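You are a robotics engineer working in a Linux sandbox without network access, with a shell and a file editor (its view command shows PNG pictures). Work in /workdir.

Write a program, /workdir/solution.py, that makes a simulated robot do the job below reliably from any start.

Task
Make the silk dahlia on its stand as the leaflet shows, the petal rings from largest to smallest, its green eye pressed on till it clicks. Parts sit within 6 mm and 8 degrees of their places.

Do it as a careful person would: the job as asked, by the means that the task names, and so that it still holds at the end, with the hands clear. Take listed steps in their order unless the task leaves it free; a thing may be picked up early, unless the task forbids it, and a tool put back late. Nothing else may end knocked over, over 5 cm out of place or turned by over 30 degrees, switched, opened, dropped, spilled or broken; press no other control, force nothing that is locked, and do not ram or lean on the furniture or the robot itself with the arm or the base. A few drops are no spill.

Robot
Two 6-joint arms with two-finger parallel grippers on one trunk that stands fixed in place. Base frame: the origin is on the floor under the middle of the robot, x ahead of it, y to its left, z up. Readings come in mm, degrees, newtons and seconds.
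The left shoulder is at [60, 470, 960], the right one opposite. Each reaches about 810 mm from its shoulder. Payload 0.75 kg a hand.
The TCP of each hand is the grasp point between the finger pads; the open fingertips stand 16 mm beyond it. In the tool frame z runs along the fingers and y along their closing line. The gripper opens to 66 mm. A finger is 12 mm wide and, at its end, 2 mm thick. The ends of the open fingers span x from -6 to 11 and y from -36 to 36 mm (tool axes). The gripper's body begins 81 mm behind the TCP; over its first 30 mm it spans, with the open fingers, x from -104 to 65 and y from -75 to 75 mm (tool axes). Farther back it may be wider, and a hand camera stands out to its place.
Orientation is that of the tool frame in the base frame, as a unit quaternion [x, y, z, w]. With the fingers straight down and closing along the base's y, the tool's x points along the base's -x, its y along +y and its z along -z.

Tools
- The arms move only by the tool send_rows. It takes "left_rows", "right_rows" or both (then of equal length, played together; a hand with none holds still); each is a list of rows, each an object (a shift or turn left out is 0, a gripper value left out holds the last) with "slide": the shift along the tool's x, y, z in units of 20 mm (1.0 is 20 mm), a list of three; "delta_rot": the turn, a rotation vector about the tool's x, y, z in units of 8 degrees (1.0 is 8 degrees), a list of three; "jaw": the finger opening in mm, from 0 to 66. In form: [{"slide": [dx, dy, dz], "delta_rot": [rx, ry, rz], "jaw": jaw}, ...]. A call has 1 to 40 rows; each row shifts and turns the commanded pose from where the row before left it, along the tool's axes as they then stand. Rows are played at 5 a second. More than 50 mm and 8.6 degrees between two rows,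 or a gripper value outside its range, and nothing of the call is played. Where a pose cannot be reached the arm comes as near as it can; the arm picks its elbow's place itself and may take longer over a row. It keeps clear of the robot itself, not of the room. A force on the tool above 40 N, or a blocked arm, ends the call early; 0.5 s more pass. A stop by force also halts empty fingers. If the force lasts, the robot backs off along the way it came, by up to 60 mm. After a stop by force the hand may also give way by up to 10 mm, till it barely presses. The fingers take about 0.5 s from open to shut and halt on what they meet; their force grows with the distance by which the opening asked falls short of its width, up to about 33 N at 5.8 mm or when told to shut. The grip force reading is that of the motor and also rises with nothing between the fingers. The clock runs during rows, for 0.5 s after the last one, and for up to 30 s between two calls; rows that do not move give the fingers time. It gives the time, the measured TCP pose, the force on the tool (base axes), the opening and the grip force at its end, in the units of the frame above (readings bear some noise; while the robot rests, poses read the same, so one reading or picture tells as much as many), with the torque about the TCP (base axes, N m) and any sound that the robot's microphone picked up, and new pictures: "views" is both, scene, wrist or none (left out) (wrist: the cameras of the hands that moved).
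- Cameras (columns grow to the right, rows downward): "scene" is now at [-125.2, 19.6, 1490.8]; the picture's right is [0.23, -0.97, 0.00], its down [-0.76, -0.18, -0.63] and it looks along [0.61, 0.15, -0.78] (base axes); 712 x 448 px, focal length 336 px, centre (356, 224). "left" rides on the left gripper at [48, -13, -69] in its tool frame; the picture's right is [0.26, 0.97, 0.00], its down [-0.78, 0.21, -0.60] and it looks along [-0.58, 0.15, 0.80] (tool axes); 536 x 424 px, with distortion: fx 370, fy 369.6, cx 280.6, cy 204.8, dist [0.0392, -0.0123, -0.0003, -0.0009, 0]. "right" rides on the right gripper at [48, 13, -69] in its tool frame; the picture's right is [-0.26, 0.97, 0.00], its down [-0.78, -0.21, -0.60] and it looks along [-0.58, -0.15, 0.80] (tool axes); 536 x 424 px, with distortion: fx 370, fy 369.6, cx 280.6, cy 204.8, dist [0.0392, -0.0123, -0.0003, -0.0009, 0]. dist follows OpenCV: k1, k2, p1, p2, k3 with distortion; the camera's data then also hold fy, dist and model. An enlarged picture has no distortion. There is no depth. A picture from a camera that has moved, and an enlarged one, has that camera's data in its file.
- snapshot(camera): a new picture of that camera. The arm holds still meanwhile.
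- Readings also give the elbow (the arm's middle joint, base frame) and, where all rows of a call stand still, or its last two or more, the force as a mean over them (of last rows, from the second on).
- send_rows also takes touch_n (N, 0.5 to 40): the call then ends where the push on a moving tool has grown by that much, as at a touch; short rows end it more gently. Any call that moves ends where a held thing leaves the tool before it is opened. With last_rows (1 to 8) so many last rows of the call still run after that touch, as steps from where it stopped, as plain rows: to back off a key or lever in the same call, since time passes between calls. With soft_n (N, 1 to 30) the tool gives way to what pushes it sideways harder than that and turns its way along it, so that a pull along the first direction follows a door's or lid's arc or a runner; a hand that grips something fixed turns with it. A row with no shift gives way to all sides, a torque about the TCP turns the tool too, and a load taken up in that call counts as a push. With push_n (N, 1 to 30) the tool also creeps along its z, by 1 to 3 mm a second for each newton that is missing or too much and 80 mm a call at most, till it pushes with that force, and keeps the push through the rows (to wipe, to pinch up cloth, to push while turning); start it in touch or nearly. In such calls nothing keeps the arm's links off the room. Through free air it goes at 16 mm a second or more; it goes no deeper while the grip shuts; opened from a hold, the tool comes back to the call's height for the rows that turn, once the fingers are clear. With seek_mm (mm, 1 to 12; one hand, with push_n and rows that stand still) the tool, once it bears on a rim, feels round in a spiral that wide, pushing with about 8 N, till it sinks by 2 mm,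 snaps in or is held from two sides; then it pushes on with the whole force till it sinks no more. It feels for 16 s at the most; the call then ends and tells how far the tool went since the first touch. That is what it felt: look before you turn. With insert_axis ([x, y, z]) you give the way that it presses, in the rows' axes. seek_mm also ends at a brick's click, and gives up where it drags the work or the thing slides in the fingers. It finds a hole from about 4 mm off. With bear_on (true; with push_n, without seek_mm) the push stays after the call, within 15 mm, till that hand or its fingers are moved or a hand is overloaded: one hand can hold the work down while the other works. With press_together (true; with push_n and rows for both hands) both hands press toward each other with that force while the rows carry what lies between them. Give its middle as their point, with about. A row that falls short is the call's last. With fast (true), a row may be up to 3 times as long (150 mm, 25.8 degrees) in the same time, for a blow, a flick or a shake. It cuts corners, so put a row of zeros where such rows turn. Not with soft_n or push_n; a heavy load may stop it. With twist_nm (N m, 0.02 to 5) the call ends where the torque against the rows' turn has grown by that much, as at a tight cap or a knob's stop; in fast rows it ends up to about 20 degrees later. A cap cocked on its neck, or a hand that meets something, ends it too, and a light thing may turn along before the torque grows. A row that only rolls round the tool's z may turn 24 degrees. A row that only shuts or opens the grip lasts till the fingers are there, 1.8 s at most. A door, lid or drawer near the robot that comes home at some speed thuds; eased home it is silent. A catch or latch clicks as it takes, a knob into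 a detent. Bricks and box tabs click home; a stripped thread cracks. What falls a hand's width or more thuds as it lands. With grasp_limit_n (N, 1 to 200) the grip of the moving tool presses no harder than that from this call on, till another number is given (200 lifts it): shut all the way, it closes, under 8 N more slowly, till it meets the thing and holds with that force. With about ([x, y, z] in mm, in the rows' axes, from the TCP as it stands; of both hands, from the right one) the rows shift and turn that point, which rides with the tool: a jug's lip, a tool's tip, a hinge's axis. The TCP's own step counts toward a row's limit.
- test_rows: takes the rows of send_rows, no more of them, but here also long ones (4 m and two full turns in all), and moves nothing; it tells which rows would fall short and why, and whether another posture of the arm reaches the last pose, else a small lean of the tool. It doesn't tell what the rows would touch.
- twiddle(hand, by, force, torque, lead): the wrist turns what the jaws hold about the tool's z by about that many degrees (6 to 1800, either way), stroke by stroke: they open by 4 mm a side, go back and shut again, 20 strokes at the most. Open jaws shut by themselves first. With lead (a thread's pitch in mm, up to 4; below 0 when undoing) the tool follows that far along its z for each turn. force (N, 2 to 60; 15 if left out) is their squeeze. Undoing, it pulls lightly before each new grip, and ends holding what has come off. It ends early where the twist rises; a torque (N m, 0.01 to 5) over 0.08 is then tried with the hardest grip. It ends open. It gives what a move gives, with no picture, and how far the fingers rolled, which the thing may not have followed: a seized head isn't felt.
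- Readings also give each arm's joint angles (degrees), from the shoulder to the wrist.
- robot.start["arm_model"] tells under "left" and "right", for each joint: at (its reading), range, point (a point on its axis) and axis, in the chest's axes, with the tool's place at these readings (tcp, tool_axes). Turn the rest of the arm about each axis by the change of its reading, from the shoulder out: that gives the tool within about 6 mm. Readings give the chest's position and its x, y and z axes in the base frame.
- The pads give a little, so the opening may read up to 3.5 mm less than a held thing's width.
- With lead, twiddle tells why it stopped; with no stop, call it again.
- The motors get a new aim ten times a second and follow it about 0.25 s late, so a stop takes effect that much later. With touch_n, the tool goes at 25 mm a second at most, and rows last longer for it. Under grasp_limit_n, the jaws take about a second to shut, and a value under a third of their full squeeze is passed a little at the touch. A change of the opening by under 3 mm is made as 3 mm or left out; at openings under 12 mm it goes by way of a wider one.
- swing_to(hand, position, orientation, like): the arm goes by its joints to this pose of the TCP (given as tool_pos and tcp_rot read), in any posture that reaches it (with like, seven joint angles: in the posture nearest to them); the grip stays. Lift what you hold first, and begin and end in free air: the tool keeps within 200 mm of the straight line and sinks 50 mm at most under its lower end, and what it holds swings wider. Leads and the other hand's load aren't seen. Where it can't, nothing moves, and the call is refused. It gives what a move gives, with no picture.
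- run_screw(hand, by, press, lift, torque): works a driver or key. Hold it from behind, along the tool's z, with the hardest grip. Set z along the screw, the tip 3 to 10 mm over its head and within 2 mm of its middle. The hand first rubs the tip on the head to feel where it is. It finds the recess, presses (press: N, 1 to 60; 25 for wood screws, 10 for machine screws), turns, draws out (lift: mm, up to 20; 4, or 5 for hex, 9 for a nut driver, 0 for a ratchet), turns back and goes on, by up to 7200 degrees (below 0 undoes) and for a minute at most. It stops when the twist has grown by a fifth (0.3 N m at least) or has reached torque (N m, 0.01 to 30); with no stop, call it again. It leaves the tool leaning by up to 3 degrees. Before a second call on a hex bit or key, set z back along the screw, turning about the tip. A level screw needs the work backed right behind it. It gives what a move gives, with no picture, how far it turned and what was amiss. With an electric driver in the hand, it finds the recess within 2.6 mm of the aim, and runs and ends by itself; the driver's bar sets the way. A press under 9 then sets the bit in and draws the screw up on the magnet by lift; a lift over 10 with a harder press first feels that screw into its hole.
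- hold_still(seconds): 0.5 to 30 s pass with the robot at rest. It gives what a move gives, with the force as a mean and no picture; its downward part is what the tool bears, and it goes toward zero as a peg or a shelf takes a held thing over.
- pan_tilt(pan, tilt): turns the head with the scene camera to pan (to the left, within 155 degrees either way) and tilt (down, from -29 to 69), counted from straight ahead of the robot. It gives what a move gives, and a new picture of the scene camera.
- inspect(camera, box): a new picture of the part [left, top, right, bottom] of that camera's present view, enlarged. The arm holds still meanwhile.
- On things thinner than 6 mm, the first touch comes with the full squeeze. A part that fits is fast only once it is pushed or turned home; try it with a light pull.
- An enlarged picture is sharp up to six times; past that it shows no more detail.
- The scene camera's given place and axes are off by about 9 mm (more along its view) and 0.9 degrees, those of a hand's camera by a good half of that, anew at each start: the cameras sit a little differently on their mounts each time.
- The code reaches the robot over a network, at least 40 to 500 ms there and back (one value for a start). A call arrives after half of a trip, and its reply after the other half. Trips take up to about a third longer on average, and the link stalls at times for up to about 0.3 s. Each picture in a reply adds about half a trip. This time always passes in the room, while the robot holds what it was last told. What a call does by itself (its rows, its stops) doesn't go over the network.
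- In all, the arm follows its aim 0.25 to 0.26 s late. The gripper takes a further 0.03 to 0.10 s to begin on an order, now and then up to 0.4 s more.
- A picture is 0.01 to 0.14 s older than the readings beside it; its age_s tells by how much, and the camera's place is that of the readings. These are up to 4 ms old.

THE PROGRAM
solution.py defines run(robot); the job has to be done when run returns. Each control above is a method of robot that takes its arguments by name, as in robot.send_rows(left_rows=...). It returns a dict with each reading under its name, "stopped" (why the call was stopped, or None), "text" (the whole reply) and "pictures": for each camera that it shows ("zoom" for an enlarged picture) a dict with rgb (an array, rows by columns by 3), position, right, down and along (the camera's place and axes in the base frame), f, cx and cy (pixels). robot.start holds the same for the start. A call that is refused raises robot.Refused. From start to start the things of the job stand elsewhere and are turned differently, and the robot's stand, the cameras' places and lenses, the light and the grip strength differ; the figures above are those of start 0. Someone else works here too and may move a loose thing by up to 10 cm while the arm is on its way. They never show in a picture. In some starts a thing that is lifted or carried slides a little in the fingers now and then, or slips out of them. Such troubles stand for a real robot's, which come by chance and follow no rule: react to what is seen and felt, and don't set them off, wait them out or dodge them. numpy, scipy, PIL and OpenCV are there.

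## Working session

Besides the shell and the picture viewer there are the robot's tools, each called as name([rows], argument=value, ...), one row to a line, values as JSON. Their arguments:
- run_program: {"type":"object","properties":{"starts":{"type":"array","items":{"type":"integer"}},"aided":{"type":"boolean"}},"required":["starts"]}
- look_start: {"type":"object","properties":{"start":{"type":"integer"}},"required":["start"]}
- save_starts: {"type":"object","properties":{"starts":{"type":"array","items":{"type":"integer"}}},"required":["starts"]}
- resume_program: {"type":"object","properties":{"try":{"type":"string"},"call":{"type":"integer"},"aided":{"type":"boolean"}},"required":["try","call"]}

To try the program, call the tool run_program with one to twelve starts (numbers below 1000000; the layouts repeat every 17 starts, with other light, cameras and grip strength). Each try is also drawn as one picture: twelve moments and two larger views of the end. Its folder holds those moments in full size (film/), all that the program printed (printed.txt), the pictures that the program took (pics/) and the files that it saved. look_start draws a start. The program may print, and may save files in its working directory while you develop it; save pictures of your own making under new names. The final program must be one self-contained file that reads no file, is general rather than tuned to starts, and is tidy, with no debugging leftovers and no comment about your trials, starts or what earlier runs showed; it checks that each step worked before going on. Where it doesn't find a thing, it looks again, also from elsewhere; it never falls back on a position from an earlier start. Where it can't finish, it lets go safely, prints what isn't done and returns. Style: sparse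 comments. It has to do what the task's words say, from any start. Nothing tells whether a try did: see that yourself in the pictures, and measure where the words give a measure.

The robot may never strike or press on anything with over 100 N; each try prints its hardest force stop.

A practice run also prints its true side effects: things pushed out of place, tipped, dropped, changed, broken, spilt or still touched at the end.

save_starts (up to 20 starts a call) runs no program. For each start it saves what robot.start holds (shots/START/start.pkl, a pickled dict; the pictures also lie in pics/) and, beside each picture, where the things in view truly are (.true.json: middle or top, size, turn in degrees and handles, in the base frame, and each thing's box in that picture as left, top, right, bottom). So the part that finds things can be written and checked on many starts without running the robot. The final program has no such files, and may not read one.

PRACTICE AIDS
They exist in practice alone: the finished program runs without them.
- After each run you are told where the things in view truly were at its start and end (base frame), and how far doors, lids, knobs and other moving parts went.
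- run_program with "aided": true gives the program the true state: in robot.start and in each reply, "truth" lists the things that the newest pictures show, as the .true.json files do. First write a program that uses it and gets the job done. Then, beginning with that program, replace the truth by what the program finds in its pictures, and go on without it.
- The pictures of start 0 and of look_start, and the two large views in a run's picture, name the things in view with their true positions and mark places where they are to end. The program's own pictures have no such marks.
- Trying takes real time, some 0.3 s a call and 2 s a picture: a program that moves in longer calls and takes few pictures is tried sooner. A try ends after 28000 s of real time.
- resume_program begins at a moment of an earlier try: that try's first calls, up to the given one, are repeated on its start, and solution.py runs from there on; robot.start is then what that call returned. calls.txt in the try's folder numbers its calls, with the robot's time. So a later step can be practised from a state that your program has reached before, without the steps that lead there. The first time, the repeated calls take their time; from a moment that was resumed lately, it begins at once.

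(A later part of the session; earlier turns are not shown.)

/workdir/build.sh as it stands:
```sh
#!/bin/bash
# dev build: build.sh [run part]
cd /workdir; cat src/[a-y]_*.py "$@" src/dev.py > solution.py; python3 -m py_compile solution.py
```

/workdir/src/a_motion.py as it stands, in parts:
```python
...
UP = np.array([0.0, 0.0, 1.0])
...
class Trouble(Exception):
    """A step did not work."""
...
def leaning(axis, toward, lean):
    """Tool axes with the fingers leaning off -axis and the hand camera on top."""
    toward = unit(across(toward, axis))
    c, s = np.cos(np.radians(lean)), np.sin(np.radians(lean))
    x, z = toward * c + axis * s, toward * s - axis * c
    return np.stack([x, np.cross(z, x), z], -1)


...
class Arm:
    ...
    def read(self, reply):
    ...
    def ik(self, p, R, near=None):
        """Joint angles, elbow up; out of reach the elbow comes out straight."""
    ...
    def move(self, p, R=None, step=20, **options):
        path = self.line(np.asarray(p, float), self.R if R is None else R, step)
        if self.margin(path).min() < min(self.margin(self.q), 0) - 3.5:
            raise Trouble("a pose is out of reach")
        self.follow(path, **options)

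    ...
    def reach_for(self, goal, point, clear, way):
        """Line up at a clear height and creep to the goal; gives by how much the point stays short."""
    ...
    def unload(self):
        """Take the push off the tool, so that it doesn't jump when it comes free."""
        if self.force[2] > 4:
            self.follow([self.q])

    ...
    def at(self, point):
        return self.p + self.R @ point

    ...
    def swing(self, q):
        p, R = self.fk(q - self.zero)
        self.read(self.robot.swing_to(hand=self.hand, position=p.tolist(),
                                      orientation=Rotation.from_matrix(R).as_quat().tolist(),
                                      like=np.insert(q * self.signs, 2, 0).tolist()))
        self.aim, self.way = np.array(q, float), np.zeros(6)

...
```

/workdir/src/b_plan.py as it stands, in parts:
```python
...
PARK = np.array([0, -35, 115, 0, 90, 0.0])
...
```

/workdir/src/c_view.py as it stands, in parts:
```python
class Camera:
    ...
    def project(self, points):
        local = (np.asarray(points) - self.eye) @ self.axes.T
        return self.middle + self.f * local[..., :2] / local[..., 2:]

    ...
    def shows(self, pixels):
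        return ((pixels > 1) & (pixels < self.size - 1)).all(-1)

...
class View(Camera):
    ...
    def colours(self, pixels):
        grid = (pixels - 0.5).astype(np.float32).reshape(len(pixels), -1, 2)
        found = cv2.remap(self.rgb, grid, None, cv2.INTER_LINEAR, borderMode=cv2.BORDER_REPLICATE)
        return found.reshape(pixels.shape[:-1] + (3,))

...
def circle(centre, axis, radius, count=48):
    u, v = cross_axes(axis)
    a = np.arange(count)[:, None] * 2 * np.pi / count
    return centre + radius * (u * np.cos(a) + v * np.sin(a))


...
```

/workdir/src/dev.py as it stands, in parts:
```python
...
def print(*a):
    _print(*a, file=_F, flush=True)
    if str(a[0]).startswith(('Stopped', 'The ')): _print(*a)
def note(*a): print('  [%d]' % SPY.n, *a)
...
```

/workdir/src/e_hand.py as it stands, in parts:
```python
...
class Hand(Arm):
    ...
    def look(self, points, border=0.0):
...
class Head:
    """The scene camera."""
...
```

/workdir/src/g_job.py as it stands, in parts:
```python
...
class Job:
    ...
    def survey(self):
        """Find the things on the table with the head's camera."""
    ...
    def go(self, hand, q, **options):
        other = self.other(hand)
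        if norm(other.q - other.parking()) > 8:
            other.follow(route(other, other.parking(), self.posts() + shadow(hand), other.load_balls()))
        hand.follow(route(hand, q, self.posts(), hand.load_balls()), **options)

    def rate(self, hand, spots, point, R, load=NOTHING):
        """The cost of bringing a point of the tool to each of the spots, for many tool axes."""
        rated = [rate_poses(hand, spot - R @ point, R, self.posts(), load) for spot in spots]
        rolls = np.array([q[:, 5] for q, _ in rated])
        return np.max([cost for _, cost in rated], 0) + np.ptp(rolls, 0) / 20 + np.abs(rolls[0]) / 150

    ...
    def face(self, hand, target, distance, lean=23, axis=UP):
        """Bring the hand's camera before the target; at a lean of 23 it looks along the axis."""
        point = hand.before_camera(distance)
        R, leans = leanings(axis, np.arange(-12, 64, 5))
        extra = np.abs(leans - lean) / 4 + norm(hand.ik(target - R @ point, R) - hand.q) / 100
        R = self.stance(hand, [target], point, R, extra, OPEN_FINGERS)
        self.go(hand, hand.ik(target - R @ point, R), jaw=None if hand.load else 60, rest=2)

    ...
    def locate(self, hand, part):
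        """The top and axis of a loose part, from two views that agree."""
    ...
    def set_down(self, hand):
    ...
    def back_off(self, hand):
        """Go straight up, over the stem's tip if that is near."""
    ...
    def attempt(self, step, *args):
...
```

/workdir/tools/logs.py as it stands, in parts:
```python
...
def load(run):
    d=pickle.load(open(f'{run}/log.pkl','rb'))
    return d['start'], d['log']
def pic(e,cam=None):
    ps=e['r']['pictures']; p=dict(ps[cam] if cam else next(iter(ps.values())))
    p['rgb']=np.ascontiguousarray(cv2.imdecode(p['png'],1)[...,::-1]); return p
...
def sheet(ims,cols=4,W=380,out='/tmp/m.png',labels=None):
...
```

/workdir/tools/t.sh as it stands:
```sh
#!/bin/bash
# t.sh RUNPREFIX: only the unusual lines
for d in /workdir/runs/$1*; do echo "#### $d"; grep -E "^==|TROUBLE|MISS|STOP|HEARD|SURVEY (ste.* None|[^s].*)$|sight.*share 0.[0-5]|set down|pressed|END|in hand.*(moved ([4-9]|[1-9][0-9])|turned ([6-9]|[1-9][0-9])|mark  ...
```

View /tmp/m.png

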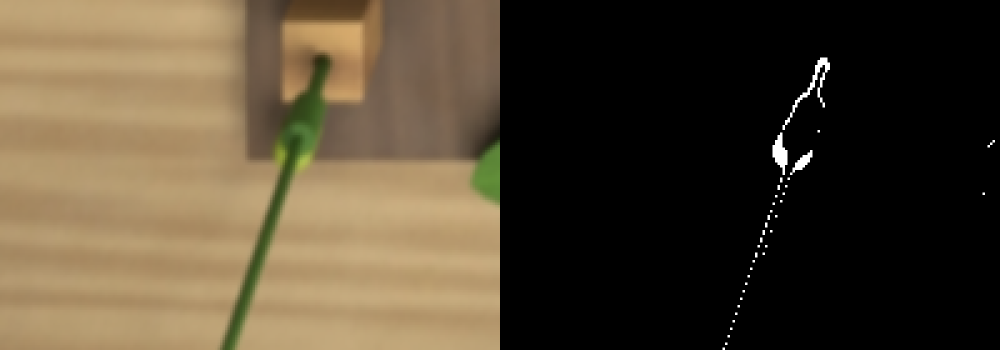

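```bash
cd /workdir && cat > tools/pinch.py <<'E'


def petal_ends(view, top, axis, count=192):
    radii = np.arange(15, 85, 0.5)
    ways = circle(0, axis, 1, count)
    pixels = view.project(top + ways[:, None] * radii[:, None])
    red, green, blue = np.moveaxis(view.colours(pixels), -1, 0)
    pink = (red + blue - 2 * green) / (red + green + blue + 10)
    ends = np.argmax(pink < 0.6 * np.percentile(pink[:, 10], 25), 1)
    return ways, np.where(view.shows(pixels[np.arange(count), ends]) & (ends > 0), radii[ends], 0)


def truth_of(job, part):
    r = job.robot.snapshot(camera='scene')
    return [(t['centre'], t.get('tilt', 0)) for t in r['truth'] if 'ring' in t['name'] and abs(t['size'][0] - part.size) < 5]


def pinch(self, hand, part, inset, flipped):
    top, axis = self.locate(hand, part)
    self.face(hand, top, 210, axis=axis)
    level = top + axis * (-(part.length + part.rim) if flipped else part.rim)
    view = hand.look(top, 80)
    ways, ends = petal_ends(view, level, axis)
    note('ends', top, axis, ends.astype(int).tolist())
    smooth = ndimage.gaussian_filter1d(ends, 1.5, mode='wrap')
    tips = np.nonzero((smooth == ndimage.maximum_filter1d(smooth, 9, mode='wrap')) & (ndimage.minimum_filter1d(ends, 15, mode='wrap') > 0.33 * part.size))[0]
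    point = hand.tip - [0, 0, 2]
    best = None
    for k in tips:
        grip = level + ways[k] * (ends[k] - inset)
        grip[2] = max(grip[2] - 3, level[2] + 2.5 if flipped else 0)
        R = np.array([leaning(UP, -ways[k], lean) for lean in (25, 35, 45)])
        cost = self.rate(hand, [grip, grip + UP * 40], point, R) + np.array([4, 2, 0])
        if best is None or cost.min() < best[0]:
            best = cost.min(), grip, R[np.argmin(cost)]
    _, grip, R = best
    self.go(hand, hand.ik(grip + UP * 50 - R @ point, R), jaw=24)
    hand.move(grip + UP * 25 - R @ point, R, 8)
    short = hand.reach_for(grip, point, 14, -UP)
    hand.look(grip, 25)
    note('NOTE at', hand.at(point) - grip, hand.force)
    hand.unload()
    hand.grip(0, grasp_limit_n=20)
    hand.look(grip, 25)
    note('NOTE width', hand.width)
    real = -axis if flipped else axis
    realtop = top - axis * part.length if flipped else top
    hand.load, hand.held = part, ((realtop - hand.p) @ hand.R, real @ hand.R)
    hand.move(hand.p + UP * 50, step=8, rest=2)
    hand.look(hand.at(hand.tip), 60)
    note('NOTE lifted', hand.width, truth_of(self, part))
    if hand.width < 2:
        raise Trouble('empty')
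    hand.held = hand.held if flipped else (hand.held[0] - hand.held[1] * part.length, -hand.held[1])
    part.place = self.set_down(hand)
    self.back_off(hand)
    note('NOTE down', truth_of(self, part))


def work(self):
    for hand in self.hands:
        hand.swing(PARK)
    self.head = Head(self.robot)
    self.attempt(self.survey)
    hand = self.hands[0]
    self.attempt(self.calibrate, hand)
    for part, inset in zip(self.parts[3:7], (8, 8, 8, 8)):
        print('== ', part.name)
        for _ in range(2):
            try:
                pinch(self, hand, part, inset, truth_of(self, part)[0][1] > 90)
            except Trouble as t:
                note('TROUBLE', t)
                hand.load = None
                hand.grip(40)
                self.back_off(hand)
            self.survey()
Job.work = work
E
./build.sh tools/pinch.py
```

```text
(no output)
```

run_program(starts=[164], aided=true)

```text
start 164: the program ran to its end; ended at 484 s after 364 calls; force stops 0; side effects: none; picture: runs/066_start164/film.png
truly, at the start (base frame, mm): flower stand middle [474.0, 111.0, 760.0], turned 25.0 degrees; dahlia stem middle [555.0, -268.0, 837.0], turned -87.0 degrees; dahlia leaf collar middle [510.0, -153.0, 757.0], turned -87.0 degrees; dahlia leaf collar middle [592.0, -116.0, 757.0], turned -81.0 degrees; dahlia calyx middle [449.0, -154.0, 754.0], turned -98.0 degrees; petal ring middle [602.0, 438.0, 754.0], turned 14.0 degrees; petal ring middle [392.0, 307.0, 758.0], turned 163.0 degrees; petal ring middle [443.0, 448.0, 760.0], turned 51.0 degrees; petal ring middle [538.0, 287.0, 761.0], turned 74.0 degrees; petal ring middle [316.0, -93.0, 762.0], turned 150.0 degrees; petal ring middle [364.0, -217.0, 760.0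], turned 142.0 degrees; stamen crown middle [507.0, -266.0, 755.0], turned -44.0 degrees; flower eye middle [592.0, -307.0, 755.0], turned -112.0 degrees; dahlia parts board middle [464.0, 335.0, 747.0], turned -96.0 degrees; dahlia trimmings board middle [464.0, -195.0, 757.0], turned -87.0 degrees
truly, at the end (base frame, mm): flower stand middle [474.0, 111.0, 760.0], turned 25.0 degrees; dahlia stem middle [555.0, -268.0, 837.0], turned -87.0 degrees; dahlia leaf collar middle [510.0, -153.0, 757.0], turned -87.0 degrees; dahlia leaf collar middle [592.0, -116.0, 757.0], turned -81.0 degrees; dahlia calyx middle [449.0, -154.0, 754.0], turned -98.0 degrees; petal ring middle [602.0, 438.0, 754.0], turned 13.0 degrees; petal ring middle [392.0, 307.0, 758.0], turned 163.0 degrees; petal ring middle [443.0, 449.0, 760.0], turned 46.0 degrees; petal ring middle [537.0, 286.0, 761.0], turned 74.0 degrees; petal ring middle [316.0, -93.0, 762.0], turned 150.0 degrees; petal ring middle [364.0, -217.0, 760.0], turned 142.0 degrees; stamen crown middle [507.0, -266.0, 755.0], turned -44.0 degrees; dahlia parts board middle [464.0, 335.0, 747.0], turned -96.0 degrees
```

```bash
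cd /workdir && grep -E "==|NOTE|TROUBLE|Trace|Error" runs/066_start164/notes.txt | cut -c1-140; python3 - <<'E'
import sys,re; sys.path.insert(0,'/workdir/tools')
from logs import *
s,L=load('runs/066_start164'); txt=open('runs/066_start164/notes.txt').read()
ns=[int(n) for n in re.findall(r"\[(\d+)\] (?:ends|NOTE at|NOTE width)",txt)]
ns=ns[:3]+ns[6:9]+ns[12:15]+ns[18:21]
sheet([pic(L[n-1])['rgb'] for n in ns],6,233,labels=ns)
E
```

```text
== survey []
== calibrate ['left']
==  124 mm ring
  [80] NOTE at [-0.18 -0.35 -1.5 ] [-4.2 -1.3  1.6]
  [82] NOTE width 0.0
  [85] NOTE lifted 0.0 [([602.0, 438.0, 754.0], 0)]
  [85] TROUBLE empty
  [118] NOTE at [-0.39  0.26  0.16] [-4.8 -0.8  2.7]
  [120] NOTE width 0.0
  [123] NOTE lifted 0.0 [([602.0, 438.0, 754.0], 0)]
  [123] TROUBLE empty
==  110 mm ring
  [155] NOTE at [ 0.45  0.01 -0.24] [-2.6  0.1  1.3]
  [157] NOTE width 0.0
  [160] NOTE lifted 0.0 [([392.0, 307.0, 758.0], 2)]
  [160] TROUBLE empty
  [191] NOTE at [-0.21 -0.03  0.37] [-3.5  0.6  1.9]
  [193] NOTE width 0.0
  [196] NOTE lifted 0.0 [([392.0, 307.0, 758.0], 3)]
  [196] TROUBLE empty
==  96 mm ring
  [227] NOTE at [-0.65  0.11 -0.07] [-4.9 -2.2  1.6]
  [229] NOTE width 0.0
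  [232] NOTE lifted 0.0 [([443.0, 449.0, 760.0], 0)]
  [232] TROUBLE empty
  [263] NOTE at [-0.48 -0.02  0.15] [-3.5  1.1  1.9]
  [265] NOTE width 0.0
  [268] NOTE lifted 0.0 [([443.0, 449.0, 760.0], 0)]
  [268] TROUBLE empty
==  82 mm ring
  [301] NOTE at [ 0.04  0.07 -1.17] [-3.4 -0.1  1.5]
  [303] NOTE width 0.0
  [306] NOTE lifted 0.0 [([538.0, 286.0, 761.0], 0)]
  [306] TROUBLE empty
  [339] NOTE at [-0.58 -0.06 -0.4 ] [-4.8  0.1  2. ]
  [341] NOTE width 0.0
  [344] NOTE lifted 0.0 [([537.0, 286.0, 761.0], 0)]
  [344] TROUBLE empty
```

View /tmp/m.png

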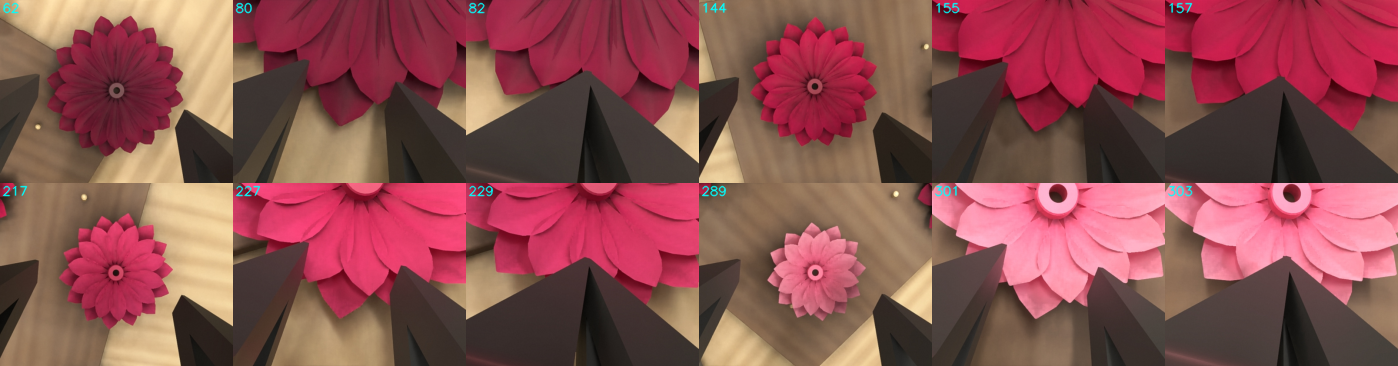

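```bash
cd /workdir && python3 - <<'E'
s=open('tools/pinch.py').read()
s=s.replace("grip[2] = max(grip[2] - 3, level[2] + 2.5 if flipped else 0)","grip[2] = level[2] + 2.5 if flipped else top[2] - part.length + (3 if part.size > 100 else 6)")
s=s.replace("hand.move(grip + UP * 25 - R @ point, R, 8)\n    short = hand.reach_for(grip, point, 14, -UP)","hand.move(grip + UP * 32 - R @ point, R, 8)\n    short = hand.reach_for(grip, point, 22, -UP)")
open('tools/pinch.py','w').write(s)
E
./build.sh tools/pinch.py
```

```text
(no output)
```

run_program(starts=[164], aided=true)

```text
start 164: the program ran to its end; ended at 494 s after 373 calls; force stops 0; side effects: none; picture: runs/067_start164/film.png
truly, at the start (base frame, mm): flower stand middle [474.0, 111.0, 760.0], turned 25.0 degrees; dahlia stem middle [555.0, -268.0, 837.0], turned -87.0 degrees; dahlia leaf collar middle [510.0, -153.0, 757.0], turned -87.0 degrees; dahlia leaf collar middle [592.0, -116.0, 757.0], turned -81.0 degrees; dahlia calyx middle [449.0, -154.0, 754.0], turned -98.0 degrees; petal ring middle [602.0, 438.0, 754.0], turned 14.0 degrees; petal ring middle [392.0, 307.0, 758.0], turned 163.0 degrees; petal ring middle [443.0, 448.0, 760.0], turned 51.0 degrees; petal ring middle [538.0, 287.0, 761.0], turned 74.0 degrees; petal ring middle [316.0, -93.0, 762.0], turned 150.0 degrees; petal ring middle [364.0, -217.0, 760.0], turned 142.0 degrees; stamen crown middle [507.0, -266.0, 755.0], turned -44.0 degrees; flower eye middle [592.0, -307.0, 755.0], turned -112.0 degrees; dahlia parts board middle [464.0, 335.0, 747.0], turned -96.0 degrees; dahlia trimmings board middle [464.0, -195.0, 757.0], turned -87.0 degrees
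truly, at the end (base frame, mm): flower stand middle [474.0, 111.0, 760.0], turned 25.0 degrees; dahlia stem middle [555.0, -268.0, 837.0], turned -87.0 degrees; dahlia leaf collar middle [510.0, -153.0, 757.0], turned -87.0 degrees; dahlia leaf collar middle [592.0, -116.0, 757.0], turned -81.0 degrees; dahlia calyx middle [449.0, -154.0, 754.0], turned -98.0 degrees; petal ring middle [603.0, 438.0, 754.0], turned 14.0 degrees; petal ring middle [393.0, 306.0, 758.0], turned 167.0 degrees; petal ring middle [444.0, 463.0, 759.0], turned 30.0 degrees; petal ring middle [537.0, 287.0, 761.0], turned 68.0 degrees; petal ring middle [316.0, -93.0, 762.0], turned 150.0 degrees; petal ring middle [364.0, -217.0, 760.0], turned 142.0 degrees; stamen crown middle [507.0, -266.0, 755.0], turned -44.0 degrees; dahlia parts board middle [464.0, 335.0, 747.0], turned -96.0 degrees
```

```bash
cd /workdir && grep -E "==|NOTE|TROUBLE|Trace|Error" runs/067_start164/notes.txt | cut -c1-140; python3 - <<'E'
import sys,re; sys.path.insert(0,'/workdir/tools')
from logs import *
s,L=load('runs/067_start164'); txt=open('runs/067_start164/notes.txt').read()
ns=[int(n) for n in re.findall(r"\[(\d+)\] (?:NOTE at|NOTE width)",txt)]
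sheet([pic(L[n-1])['rgb'] for n in ns],8,175,labels=ns)
E
```

```text
== survey []
== calibrate ['left']
==  124 mm ring
  [75] NOTE at [-0.22 -0.29  0.22] [-4.7 -0.9  2.1]
  [77] NOTE width 0.0
  [80] NOTE lifted 0.0 [([602.0, 438.0, 754.0], 0)]
  [80] TROUBLE empty
  [114] NOTE at [-0.34 -0.01 -0.63] [-4.7 -2.   1.7]
  [116] NOTE width 0.0
  [119] NOTE lifted 0.0 [([602.0, 439.0, 754.0], 0)]
  [119] TROUBLE empty
==  110 mm ring
  [152] NOTE at [-0.43 -0.1   2.1 ] [-3.7  1.8  7.9]
  [155] NOTE width 0.3
  [158] NOTE lifted 0.3 [([392.0, 308.0, 758.0], 2)]
  [158] TROUBLE empty
  [191] NOTE at [-0.58 -0.19  2.46] [-8.7  2.9 10.1]
  [194] NOTE width 0.0
  [197] NOTE lifted 0.0 [([393.0, 306.0, 758.0], 3)]
  [197] TROUBLE empty
==  96 mm ring
  [230] NOTE at [-0.55 -0.45 -0.74] [-6.9  0.6  2.6]
  [232] NOTE width 0.0
  [235] NOTE lifted 0.0 [([444.0, 463.0, 760.0], 32)]
  [235] TROUBLE empty
  [268] NOTE at [0.29 0.27 0.46] [ 1.4 -0.4  1.1]
  [270] NOTE width 0.0
  [273] NOTE lifted 0.0 [([444.0, 463.0, 759.0], 31)]
  [273] TROUBLE empty
==  82 mm ring
  [307] NOTE at [ 0.73 -0.59  1.64] [-8.   0.4  6.8]
  [310] NOTE width 0.0
  [313] NOTE lifted 0.0 [([537.0, 286.0, 761.0], 0)]
  [313] TROUBLE empty
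  [347] NOTE at [ 0.56 -0.46  1.46] [-6.6  0.7  8.2]
  [350] NOTE width 0.0
  [353] NOTE lifted 0.0 [([537.0, 287.0, 761.0], 0)]
  [353] TROUBLE empty
```

View /tmp/m.png

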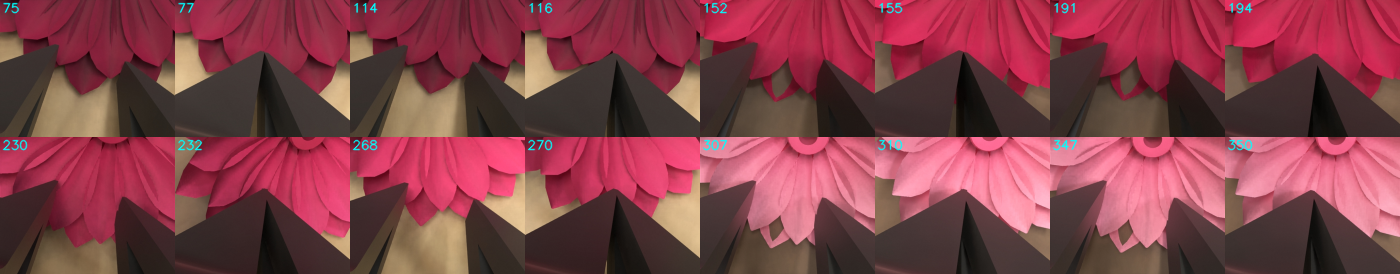

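```bash
cd /workdir; ./build.sh; rm -rf runs/00* runs/01* runs/02* runs/066* runs/067*; du -sh runs
```

```text
15G	runs
```

run_program(starts=[171,172,173,174,175,176,177,182], aided=true)

```text
start 171: the program ran to its end; ended at 1135 s after 763 calls; force stops 0; side effects: none; picture: runs/068_start171/film.png
truly, at the start (base frame, mm): flower stand middle [397.0, -22.0, 760.0], turned 150.0 degrees; dahlia stem middle [570.0, -413.0, 837.0], turned -90.0 degrees; dahlia leaf collar middle [532.0, -295.0, 757.0], turned -90.0 degrees; dahlia leaf collar middle [599.0, -295.0, 757.0], turned -90.0 degrees; dahlia calyx middle [464.0, -254.0, 754.0], turned -90.0 degrees; petal ring middle [564.0, 324.0, 754.0], turned -108.0 degrees; petal ring middle [366.0, 146.0, 758.0], turned -164.0 degrees; petal ring middle [299.0, 351.0, 757.0], turned -160.0 degrees; petal ring middle [561.0, 175.0, 761.0], turned -135.0 degrees; petal ring middle [349.0, -265.0, 762.0], turned 27.0 degrees; petal ring middle [418.0, -447.0, 760.0], turned 105.0 degrees; stamen crown middle [523.0, -434.0, 755.0], turned 156.0 degrees; flower eye middle [593.0, -478.0, 747.0], turned -56.0 degrees; dahlia trimmings board middle [483.0, -334.0, 757.0], turned -90.0 degrees; dahlia parts board middle [452.0, 232.0, 747.0], turned -93.0 degrees
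truly, at the end (base frame, mm): flower stand middle [397.0, -22.0, 760.0], turned 150.0 degrees; dahlia leaf collar middle [396.0, -24.0, 811.0], turned 39.0 degrees; dahlia leaf collar middle [396.0, -23.0, 829.0], turned 39.0 degrees; petal ring middle [396.0, -24.0, 856.0], turned -164.0 degrees; petal ring middle [396.0, -25.0, 869.0], turned 8.0 degrees; petal ring middle [396.0, -25.0, 881.0], turned 38.0 degrees; petal ring middle [396.0, -25.0, 891.0], turned -46.0 degrees; petal ring middle [396.0, -25.0, 900.0], turned 138.0 degrees; petal ring middle [395.0, -25.0, 907.0], turned -93.0 degrees; stamen crown middle [395.0, -25.0, 911.0], turned -141.0 degrees; flower eye middle [395.0, -25.0, 921.0], turned 98.0 degrees; dahlia trimmings board middle [483.0, -334.0, 757.0], turned -90.0 degrees

start 172: the program ran to its end; ended at 1184 s after 757 calls; force stops 0; side effects: none; picture: runs/068_start172/film.png
truly, at the start (base frame, mm): flower stand middle [486.0, 19.0, 760.0], turned 12.0 degrees; dahlia stem middle [557.0, -357.0, 837.0], turned -85.0 degrees; dahlia leaf collar middle [531.0, -148.0, 751.0], turned -73.0 degrees; dahlia leaf collar middle [600.0, -186.0, 757.0], turned -76.0 degrees; dahlia calyx middle [531.0, -261.0, 754.0], turned -49.0 degrees; petal ring middle [546.0, 415.0, 754.0], turned 118.0 degrees; petal ring middle [350.0, 174.0, 756.0], turned -91.0 degrees; petal ring middle [315.0, 353.0, 758.0], turned -79.0 degrees; petal ring middle [541.0, 198.0, 761.0], turned -84.0 degrees; petal ring middle [321.0, -212.0, 762.0], turned -65.0 degrees; petal ring middle [379.0, -329.0, 760.0], turned -65.0 degrees; stamen crown middle [391.0, -391.0, 755.0], turned 117.0 degrees; flower eye middle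 [536.0, -320.0, 755.0], turned 82.0 degrees; dahlia trimmings board middle [464.0, -287.0, 757.0], turned -85.0 degrees; dahlia parts board middle [471.0, 299.0, 747.0], turned -91.0 degrees
truly, at the end (base frame, mm): flower stand middle [486.0, 19.0, 760.0], turned 12.0 degrees; dahlia leaf collar middle [484.0, 19.0, 829.0], turned -13.0 degrees; dahlia leaf collar middle [485.0, 19.0, 811.0], turned -8.0 degrees; petal ring middle [484.0, 19.0, 856.0], turned -168.0 degrees; petal ring middle [483.0, 20.0, 869.0], turned -17.0 degrees; petal ring middle [482.0, 20.0, 881.0], turned 16.0 degrees; petal ring middle [483.0, 20.0, 891.0], turned -70.0 degrees; petal ring middle [482.0, 19.0, 900.0], turned 107.0 degrees; petal ring middle [482.0, 20.0, 907.0], turned 125.0 degrees; stamen crown middle [482.0, 20.0, 911.0], turned -40.0 degrees; flower eye middle [482.0, 20.0, 921.0], turned -168.0 degrees; dahlia parts board middle [471.0, 299.0, 747.0], turned -91.0 degrees; dahlia trimmings board middle [464.0, -287.0, 757.0], turned -85.0 degrees

start 173: the program ran to its end; ended at 3509 s after 1663 calls; force stops 0; side effects: none; picture: runs/068_start173/film.png
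truly, at the start (base frame, mm): flower stand middle [493.0, 19.0, 760.0], turned -158.0 degrees; dahlia stem middle [552.0, -358.0, 837.0], turned -90.0 degrees; dahlia leaf collar middle [331.0, -362.0, 757.0], turned -92.0 degrees; dahlia leaf collar middle [609.0, -172.0, 757.0], turned 76.0 degrees; dahlia calyx middle [495.0, -223.0, 754.0], turned -100.0 degrees; petal ring middle [528.0, 413.0, 753.0], turned 37.0 degrees; petal ring middle [399.0, 179.0, 758.0], turned 96.0 degrees; petal ring middle [328.0, 416.0, 759.0], turned 157.0 degrees; petal ring middle [550.0, 214.0, 761.0], turned -90.0 degrees; petal ring middle [317.0, -190.0, 762.0], turned -174.0 degrees; petal ring middle [626.0, -332.0, 754.0], turned -90.0 degrees; stamen crown middle [555.0, -305.0, 755.0], turned 24.0 degrees; flower eye middle [477.0, -354.0, 755.0], turned -81.0 degrees; dahlia parts board middle [465.0, 290.0, 747.0], turned -90.0 degrees; dahlia trimmings board middle [465.0, -280.0, 757.0], turned -90.0 degrees; dahlia leaflet middle [772.0, 11.0, 873.0], turned -87.0 degrees
truly, at the end (base frame, mm): flower stand middle [493.0, 19.0, 760.0], turned -158.0 degrees; dahlia leaf collar middle [494.0, 20.0, 811.0], turned 108.0 degrees; dahlia leaf collar middle [493.0, 20.0, 829.0], turned 99.0 degrees; petal ring middle [493.0, 20.0, 856.0], turned -117.0 degrees; petal ring middle [494.0, 20.0, 869.0], turned -143.0 degrees; petal ring middle [494.0, 20.0, 881.0], turned -9.0 degrees; petal ring middle [494.0, 21.0, 891.0], turned -66.0 degrees; petal ring middle [494.0, 21.0, 900.0], turned 29.0 degrees; petal ring middle [494.0, 21.0, 907.0], turned 22.0 degrees; stamen crown middle [494.0, 21.0, 911.0], turned 158.0 degrees; flower eye middle [508.0, 33.0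, 924.0], turned -176.0 degrees; dahlia trimmings board middle [465.0, -280.0, 757.0], turned -90.0 degrees; dahlia parts board middle [465.0, 290.0, 747.0], turned -90.0 degrees
Stopped, as the eye is not to be seen. Not in place: eye.

start 174: the program ran to its end; ended at 1383 s after 715 calls; force stops 0; side effects: none; picture: runs/068_start174/film.png
truly, at the start (base frame, mm): flower stand middle [424.0, 56.0, 760.0], turned -79.0 degrees; dahlia stem middle [552.0, -358.0, 837.0], turned -90.0 degrees; dahlia leaf collar middle [331.0, -198.0, 757.0], turned -51.0 degrees; dahlia leaf collar middle [629.0, -363.0, 750.0], turned 121.0 degrees; dahlia calyx middle [499.0, -215.0, 754.0], turned -71.0 degrees; petal ring middle [497.0, 380.0, 754.0], turned -93.0 degrees; petal ring middle [308.0, 212.0, 758.0], turned 86.0 degrees; petal ring middle [322.0, 419.0, 760.0], turned -175.0 degrees; petal ring middle [446.0, 226.0, 761.0], turned 35.0 degrees; petal ring middle [592.0, -167.0, 762.0], turned -107.0 degrees; petal ring middle [377.0, -298.0, 760.0], turned -77.0 degrees; stamen crown middle [534.0, -398.0, 755.0], turned -158.0 degrees; flower eye middle [480.0, -369.0, 755.0], turned 17.0 degrees; dahlia trimmings board middle [465.0, -280.0, 757.0], turned -90.0 degrees; dahlia parts board middle [446.0, 306.0, 747.0], turned -93.0 degrees
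truly, at the end (base frame, mm): flower stand middle [424.0, 56.0, 760.0], turned -79.0 degrees; dahlia stem middle [423.0, 56.0, 835.0], turned 106.0 degrees; dahlia leaf collar middle [423.0, 55.0, 811.0], turned 150.0 degrees; dahlia leaf collar middle [423.0, 55.0, 829.0], turned 151.0 degrees; dahlia calyx middle [423.0, 56.0, 844.0], turned 51.0 degrees; petal ring middle [505.0, 382.0, 754.0], turned -94.0 degrees; petal ring middle [308.0, 212.0, 758.0], turned 86.0 degrees; petal ring middle [322.0, 419.0, 760.0], turned -175.0 degrees; petal ring middle [446.0, 226.0, 761.0], turned 35.0 degrees; petal ring middle [592.0, -167.0, 762.0], turned -107.0 degrees; petal ring middle [377.0, -298.0, 760.0], turned -77.0 degrees; stamen crown middle [534.0, -398.0, 755.0], turned -158.0 degrees; flower eye middle [480.0, -369.0, 755.0], turned 17.0 degrees; dahlia parts board middle [446.0, 306.0, 747.0], turned -93.0 degrees; dahlia trimmings board middle [465.0, -280.0, 757.0], turned -90.0 degrees
Stopped, as a smaller ring lies where the 124 mm ring was expected. Not in place: 124 mm ring, 110 mm ring, 96 mm ring, 82 mm ring, 62 mm ring, 48 mm ring, stamen crown, eye.

start 175: the program ran to its end; ended at 1145 s after 791 calls; force stops 0; side effects: none; picture: runs/068_start175/film.png
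truly, at the start (base frame, mm): flower stand middle [405.0, -38.0, 760.0], turned -141.0 degrees; dahlia stem middle [558.0, -400.0, 837.0], turned -89.0 degrees; dahlia leaf collar middle [516.0, -283.0, 757.0], turned -89.0 degrees; dahlia leaf collar middle [583.0, -281.0, 757.0], turned -89.0 degrees; dahlia calyx middle [447.0, -244.0, 754.0], turned -89.0 degrees; petal ring middle [580.0, 367.0, 754.0], turned 178.0 degrees; petal ring middle [378.0, 138.0, 758.0], turned 118.0 degrees; petal ring middle [407.0, 365.0, 760.0], turned 174.0 degrees; petal ring middle [559.0, 180.0, 761.0], turned -61.0 degrees; petal ring middle [305.0, -257.0, 756.0], turned 18.0 degrees; petal ring middle [366.0, -424.0, 760.0], turned -12.0 degrees; stamen crown middle [465.0, -462.0, 747.0], turned -39.0 degrees; flower eye middle [514.0, -370.0, 755.0], turned 52.0 degrees; dahlia parts board middle [448.0, 256.0, 747.0], turned -88.0 degrees; dahlia trimmings board middle [469.0, -324.0, 757.0], turned -89.0 degrees; dahlia leaflet middle [756.0, -17.0, 873.0], turned -88.0 degrees
truly, at the end (base frame, mm): flower stand middle [405.0, -38.0, 760.0], turned -141.0 degrees; dahlia leaf collar middle [403.0, -37.0, 811.0], turned 49.0 degrees; dahlia leaf collar middle [403.0, -38.0, 829.0], turned 52.0 degrees; petal ring middle [403.0, -38.0, 856.0], turned -84.0 degrees; petal ring middle [402.0, -38.0, 869.0], turned -75.0 degrees; petal ring middle [401.0, -39.0, 881.0], turned 12.0 degrees; petal ring middle [402.0, -39.0, 891.0], turned 156.0 degrees; petal ring middle [401.0, -39.0, 900.0], turned 130.0 degrees; petal ring middle [401.0, -39.0, 907.0], turned -46.0 degrees; stamen crown middle [401.0, -39.0, 911.0], turned -75.0 degrees; flower eye middle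 [401.0, -39.0, 921.0], turned -82.0 degrees; dahlia trimmings board middle [469.0, -324.0, 757.0], turned -89.0 degrees; dahlia parts board middle [448.0, 256.0, 747.0], turned -88.0 degrees

start 176: the program ran to its end; ended at 1382 s after 787 calls; force stops 0; side effects: none; picture: runs/068_start176/film.png
truly, at the start (base frame, mm): flower stand middle [440.0, -38.0, 760.0], turned -58.0 degrees; dahlia stem middle [552.0, -358.0, 837.0], turned -90.0 degrees; dahlia leaf collar middle [513.0, -240.0, 757.0], turned -90.0 degrees; dahlia leaf collar middle [594.0, -199.0, 757.0], turned -117.0 degrees; dahlia calyx middle [445.0, -200.0, 754.0], turned -90.0 degrees; petal ring middle [625.0, 350.0, 748.0], turned 108.0 degrees; petal ring middle [327.0, 261.0, 758.0], turned 83.0 degrees; petal ring middle [446.0, 400.0, 760.0], turned 42.0 degrees; petal ring middle [447.0, 242.0, 761.0], turned 71.0 degrees; petal ring middle [312.0, -147.0, 755.0], turned 174.0 degrees; petal ring middle [627.0, -315.0, 754.0], turned -18.0 degrees; stamen crown middle [591.0, -390.0, 755.0], turned 95.0 degrees; flower eye middle [452.0, -376.0, 755.0], turned 25.0 degrees; dahlia trimmings board middle [465.0, -280.0, 757.0], turned -90.0 degrees; dahlia parts board middle [450.0, 331.0, 747.0], turned -94.0 degrees; dahlia leaflet middle [773.0, 33.0, 873.0], turned -89.0 degrees
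truly, at the end (base frame, mm): flower stand middle [440.0, -38.0, 760.0], turned -58.0 degrees; dahlia leaf collar middle [438.0, -38.0, 829.0], turned 3.0 degrees; dahlia leaf collar middle [439.0, -38.0, 811.0], turned 10.0 degrees; petal ring middle [437.0, -37.0, 856.0], turned 61.0 degrees; petal ring middle [437.0, -37.0, 869.0], turned -105.0 degrees; petal ring middle [436.0, -37.0, 881.0], turned -171.0 degrees; petal ring middle [436.0, -37.0, 891.0], turned -100.0 degrees; petal ring middle [436.0, -37.0, 900.0], turned 36.0 degrees; petal ring middle [436.0, -37.0, 907.0], turned -31.0 degrees; stamen crown middle [436.0, -37.0, 911.0], turned 124.0 degrees; flower eye middle [436.0, -37.0, 921.0], turned 115.0 degrees; dahlia parts board middle [450.0, 331.0, 747.0], turned -94.0 degrees; dahlia trimmings board middle [465.0, -280.0, 757.0], turned -90.0 degrees

start 177: the program ran to its end; ended at 1184 s after 782 calls; force stops 0; side effects: none; picture: runs/068_start177/film.png
truly, at the start (base frame, mm): flower stand middle [414.0, 54.0, 760.0], turned -13.0 degrees; dahlia stem middle [602.0, -308.0, 837.0], turned -90.0 degrees; dahlia leaf collar middle [569.0, -196.0, 757.0], turned 77.0 degrees; dahlia leaf collar middle [630.0, -190.0, 757.0], turned -90.0 degrees; dahlia calyx middle [495.0, -150.0, 754.0], turned -90.0 degrees; petal ring middle [661.0, 471.0, 754.0], turned -36.0 degrees; petal ring middle [476.0, 274.0, 758.0], turned 125.0 degrees; petal ring middle [484.0, 468.0, 760.0], turned -73.0 degrees; petal ring middle [360.0, 418.0, 754.0], turned -19.0 degrees; petal ring middle [385.0, -97.0, 755.0], turned 111.0 degrees; petal ring middle [411.0, -363.0, 753.0], turned 60.0 degrees; stamen crown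 middle [459.0, -254.0, 755.0], turned -123.0 degrees; flower eye middle [641.0, -313.0, 755.0], turned 131.0 degrees; dahlia trimmings board middle [515.0, -230.0, 757.0], turned -90.0 degrees; dahlia parts board middle [531.0, 381.0, 747.0], turned -90.0 degrees
truly, at the end (base frame, mm): flower stand middle [414.0, 54.0, 760.0], turned -13.0 degrees; dahlia leaf collar middle [414.0, 56.0, 829.0], turned 122.0 degrees; dahlia leaf collar middle [414.0, 55.0, 811.0], turned -58.0 degrees; petal ring middle [414.0, 56.0, 856.0], turned 59.0 degrees; petal ring middle [415.0, 56.0, 869.0], turned 128.0 degrees; petal ring middle [414.0, 56.0, 881.0], turned -29.0 degrees; petal ring middle [414.0, 57.0, 891.0], turned 27.0 degrees; petal ring middle [414.0, 57.0, 900.0], turned 3.0 degrees; petal ring middle [415.0, 57.0, 907.0], turned -125.0 degrees; stamen crown middle [414.0, 57.0, 911.0], turned 8.0 degrees; flower eye middle [414.0, 57.0, 921.0], turned -111.0 degrees; dahlia parts board middle [531.0, 381.0, 747.0], turned -90.0 degrees

start 182: the program ran to its end; ended at 1325 s after 768 calls; force stops 0; side effects: none; picture: runs/068_start182/film.png
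truly, at the start (base frame, mm): flower stand middle [487.0, 68.0, 760.0], turned -36.0 degrees; dahlia stem middle [552.0, -358.0, 837.0], turned -90.0 degrees; dahlia leaf collar middle [488.0, -148.0, 751.0], turned 107.0 degrees; dahlia leaf collar middle [578.0, -180.0, 757.0], turned 85.0 degrees; dahlia calyx middle [711.0, -326.0, 746.0], turned 99.0 degrees; petal ring middle [584.0, 381.0, 754.0], turned -26.0 degrees; petal ring middle [334.0, 172.0, 758.0], turned -12.0 degrees; petal ring middle [384.0, 416.0, 759.0], turned -46.0 degrees; petal ring middle [550.0, 214.0, 761.0], turned -90.0 degrees; petal ring middle [393.0, -197.0, 762.0], turned 75.0 degrees; petal ring middle [387.0, -375.0, 760.0], turned -161.0 degrees; stamen crown middle [558.0, -399.0, 755.0], turned 32.0 degrees; flower eye middle [502.0, -339.0, 755.0], turned -42.0 degrees; dahlia trimmings board middle [465.0, -280.0, 757.0], turned -90.0 degrees; dahlia parts board middle [465.0, 290.0, 747.0], turned -90.0 degrees
truly, at the end (base frame, mm): flower stand middle [487.0, 68.0, 760.0], turned -36.0 degrees; dahlia leaf collar middle [486.0, 67.0, 811.0], turned 105.0 degrees; dahlia leaf collar middle [486.0, 67.0, 829.0], turned 108.0 degrees; petal ring middle [485.0, 66.0, 856.0], turned 88.0 degrees; petal ring middle [486.0, 66.0, 869.0], turned -70.0 degrees; petal ring middle [486.0, 66.0, 881.0], turned 91.0 degrees; petal ring middle [485.0, 66.0, 891.0], turned -97.0 degrees; petal ring middle [485.0, 66.0, 900.0], turned -156.0 degrees; petal ring middle [485.0, 66.0, 907.0], turned 17.0 degrees; stamen crown middle [485.0, 66.0, 911.0], turned -37.0 degrees; flower eye middle [485.0, 65.0, 921.0], turned 108.0 degrees; dahlia parts board middle [465.0, 290.0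, 747.0], turned -90.0 degrees; dahlia trimmings board middle [465.0, -280.0, 757.0], turned -90.0 degrees
```

```bash
cd /workdir && tools/t.sh 068 130 | grep -v -E "END" | awk '/####/{c=0} c++<14'; grep -A24 "put_on \['124" runs/068_start174/notes.txt | cut -c1-150;  grep -A50 "put_on \['eye" runs/068_start173/notes.txt | cut -c1-150
```

```text
#### /workdir/runs/068_start171
== put_on ['eye']
  [676] TROUBLE the eye has to be taken anew
  [681] set down eye [ 500.5  -524.5   749.36] tilt 103
  [704] NOTE stand moved [-32.17   2.24   0.  ] [-0.05 -0.45 -0.  ]
  [727] in hand [-0.16 -0.08 13.15] moved 4.9 turned 1.2 lean 48.7 side 0.0 seen 51.7 -4.9 mark 0.70 14.8
  [729] in hand [ 0.48 -0.56 12.97] moved 0.8 turned 6.5 lean 52.3 side -5.3 seen 53.0 -5.8 mark 0.66 14.8
  [749] pressed [  0.5    1.06 -11.81] [ 1.7  3.2 12.8]
#### /workdir/runs/068_start172
== put_on ['96 mm ring']
  [463] MISS [ 0.64 -3.04  0.45] [ 4.8 -3.7  8.6]
== put_on ['eye']
  [743] pressed [ -0.52   1.08 -11.6 ] [0.2 0.6 8.7]
#### /workdir/runs/068_start173
== set_stem []
  [167] MISS
== put_on ['eye']
  [770] pressed [ -0.44   1.05 -13.28] [-2.  -1.5 26.3]
  [774] TROUBLE the eye has not clicked
  [790] SURVEY eye None None
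  [809] SURVEY eye None None
  [852] NOTE in flower [22.85 18.1  -4.24] [ 0.5   0.53 -0.68]
  [875] TROUBLE the eye is not where it was seen
  [891] SURVEY eye [516.73  31.11 918.63] None
  [910] SURVEY eye None None
  [955] NOTE search [600.  90. 740.]
  [957] NOTE search [600. -90. 740.]
#### /workdir/runs/068_start174
== put_on ['124 mm ring']
  [366] HEARD thud
  [366] STOP stopped in row 9 (left hand): the held thing left the tool; the commanded pose is now the measured one
  [366] TROUBLE stopped in row 9 (left hand): the held thing left the tool; the commanded pose is now the measured one
  [410] TROUBLE a smaller ring lies where the 124 mm ring was expected
  [435] TROUBLE a smaller ring lies where the 124 mm ring was expected
  [460] TROUBLE a smaller ring lies where the 124 mm ring was expected
  [475] SURVEY 124 mm ring [337.6  420.17 757.  ] None
  [483] SURVEY 124 mm ring None None
  [483] NOTE search [600.  90. 740.]
  [485] NOTE search [600. -90. 740.]
  [488] NOTE search [380. 130. 740.]
  [501] TROUBLE a smaller ring lies where the 124 mm ring was expected
#### /workdir/runs/068_start175
== set_stem []
  [166] MISS
  [205] MISS
== put_on ['eye']
  [777] pressed [  1.16  -0.5  -11.97] [-3.3 -0.9  9.1]
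#### /workdir/runs/068_start176
== align []
  [104]    sight stand's hole [438.21 -32.9  774.65] share 0.50
== set_stem []
  [176] MISS
== put_on ['48 mm ring']
  [657] in hand [-2.37  0.31 20.57] moved 1.7 turned 6.9 lean 61.8 side -2.0 seen 62.1 -1.9 mark 0.87 45.1
== put_on ['eye']
  [773] pressed [  0.62   0.5  -11.52] [ 2.6  4.5 13.5]
#### /workdir/runs/068_start177
== put_on ['first leaf collar']
  [235] HEARD thud
== put_on ['eye']
  [694] TROUBLE a place is out of the right hand's reach
  [699] set down eye [ 525.5  -449.5   748.25] tilt 10
  [768] pressed [ -0.24   1.24 -10.2 ] [ 1.2  3.9 14. ]
#### /workdir/runs/068_start182
== set_stem []
  [161] MISS
== put_on ['eye']
  [754] pressed [-0.49 -0.5  -9.51] [ 2.7  1.5 12.4]
== put_on ['124 mm ring']
  [344]    view [-8.53  6.76 -1.41] tilt 2 23 mark 0.89
  [347]    view [-8.39  6.45 -1.8 ] tilt 2 71 mark 0.85
  [361] at [-0.44 -0.23  0.37] up -0.6 [-1.5  0.2  2.6] tilt 0 lean 38
  [363] in hand [ 2.07 -0.28 12.64] moved 0.5 turned 2.0 lean 41.2 side 0.0 seen 42.7 -1.6 mark 0.94 12.5
  [363]    covered 5.6 reached 6.9
  [365] in hand [ 2.07 -0.27 12.63] moved 0.0 turned 0.5 lean 41.7 side 0.0 seen 42.8 -1.6 mark 0.85 12.3
  [366] HEARD thud
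  [366] STOP stopped in row 9 (left hand): the held thing left the tool; the commanded pose is now the measured one
  [366] TROUBLE stopped in row 9 (left hand): the held thing left the tool; the commanded pose is now the measured one
  [383] top 124 mm ring dz -7.1 miss 0.1 share 0.80
  [388] top 124 mm ring dz -8.1 miss 0.4 share 0.49
  [393] top 124 mm ring dz -7.7 miss 0.0 share 0.61
  [398] top 124 mm ring dz -7.8 miss 0.4 share 0.80
  [406]    view [-8.49  6.51 -1.2 ] tilt 4 25 mark 0.89
  [409]    view [-8.45  6.21 -1.59] tilt 4 74 mark 0.80
  [410] TROUBLE a smaller ring lies where the 124 mm ring was expected
  [425] SURVEY 124 mm ring [510.5 378.3 757. ] [320.18 213.77 757.  ]
  [425] SURVEY 110 mm ring [317.34 212.34 757.  ] [506.33 375.8  757.  ]
  [431]    view [-14.16  -0.16  -0.74] tilt 1 17 mark 0.93
  [434]    view [-13.91  -0.66  -0.97] tilt 0 72 mark 0.88
  [435] TROUBLE a smaller ring lies where the 124 mm ring was expected
  [450] SURVEY 124 mm ring [320.18 213.77 757.  ] [337.6  420.17 757.  ]
  [450] SURVEY 110 mm ring [506.33 375.8  757.  ] [317.31 212.35 757.  ]
  [450] SURVEY 96 mm ring [333.13 416.01 757.  ] [503.81 374.44 757.  ]
== put_on ['eye']
  [718]    view [-7.06 10.23 -1.89] tilt 1 1 mark 0.99
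  [721]    view [-7.63 10.61 -0.65] tilt 2 2 mark 0.88
  [730] at [ 0.43  0.06 -0.17] up 0.4 [-2.7 -0.8  2.4] tilt 0 lean 39
  [732] in hand [ 4.26 -0.38 12.44] moved 0.8 turned 0.5 lean 40.5 side 0.0 seen 40.6 -0.2 mark 0.72 14.7
  [732]    covered 5.1 reached 7.8
  [734] in hand [ 4.26 -0.39 12.42] moved 0.0 turned 0.3 lean 40.5 side -0.2 seen 40.5 -0.3 mark 0.76 14.7
  [736] in hand [ 4.12 -0.36 12.6 ] moved 0.2 turned 0.3 lean 40.4 side 0.0 seen 40.3 0.4 mark 0.67 14.7
  [742] in hand [ 4.13 -0.37 12.71] moved 0.1 turned 0.4 lean 40.7 side 0.3 seen 41.0 0.2 mark 0.77 14.7
  [770] pressed [ -0.44   1.05 -13.28] [-2.  -1.5 26.3]
  [774] TROUBLE the eye has not clicked
  [790] SURVEY eye None None
  [792] top eye dz -13.5 miss 2.9 share 0.10
  [795] top eye dz 0.5 miss 0.2 share 0.10
  [798] top eye dz -7.8 miss 1.1 share 0.10
  [801] top eye dz -1.7 miss 0.2 share 0.08
  [809] SURVEY eye None None
  [813]    view [16.92 14.09 -1.15] tilt 173 173 mark 0.46
  [816]    view [13.55  8.12 -9.12] tilt 62 62 mark 0.53
  [819]    view [ 23.03  18.65 -20.25] tilt 134 134 mark 0.89
  [822]    view [ 23.39  19.39 -17.98] tilt 115 115 mark 0.71
  [825]    view [ 24.92  20.26 -12.16] tilt 87 87 mark 0.44
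  [828]    view [ 20.32  22.2  -13.85] tilt 87 87 mark 0.61
  [831]    view [20.7  15.95 -5.79] tilt 21 21 mark 0.71
  [837]    view [20.71 15.01 -5.23] tilt 21 21 mark 0.73
  [840]    view [ 22.42  18.22 -17.08] tilt 132 132 mark 0.62
  [843]    view [18.98  9.8  -4.84] tilt 162 162 mark 0.54
  [846]    view [13.48 15.78 -2.76] tilt 168 168 mark 0.34
  [849]    view [ 14.88   8.49 -10.73] tilt 58 58 mark 0.64
  [852]    view [ 22.85  18.1  -19.24] tilt 134 134 mark 0.97
  [852] NOTE in flower [22.85 18.1  -4.24] [ 0.5   0.53 -0.68]
  [857]    view [ 0.25 -0.03 -0.24] tilt 136 136 mark 0.96
  [860]    view [-11.37  -3.14  -1.98] tilt 77 77 mark 0.42
  [863]    view [2.27 2.61 8.72] tilt 85 85 mark 0.45
  [866]    view [-3.06  5.25  7.46] tilt 85 85 mark 0.53
  [869]    view [-6.37  2.69  9.26] tilt 59 59 mark 0.54
  [872]    view [-4.04 -3.34 12.58] tilt 4 4 mark 0.66
  [875]    view [-1.98 -1.93 13.34] tilt 22 22 mark 0.74
  [875] TROUBLE the eye is not where it was seen
  [891] SURVEY eye [516.73  31.11 918.63] None
  [893] top eye dz -7.5 miss 0.8 share 0.14
  [896] top eye dz -0.4 miss 0.2 share 0.08
  [899] top eye dz 0.9 miss 0.9 share 0.14
  [902] top eye dz 0.6 miss 0.4 share 0.12
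  [910] SURVEY eye None None
  [914]    view [16.84 10.09 -2.39] tilt 170 170 mark 0.53
  [917]    view [ 22.44  18.99 -15.61] tilt 124 124 mark 0.50
  [920]    view [16.42 13.23 -4.7 ] tilt 177 177 mark 0.58
  [923]    view [ 25.82  12.59 -10.02] tilt 66 66 mark 0.68
  [926]    view [18.68 10.41 -5.21] tilt 165 165 mark 0.53
  [929]    view [17.8  16.69 -5.41] tilt 24 24 mark 0.69
```

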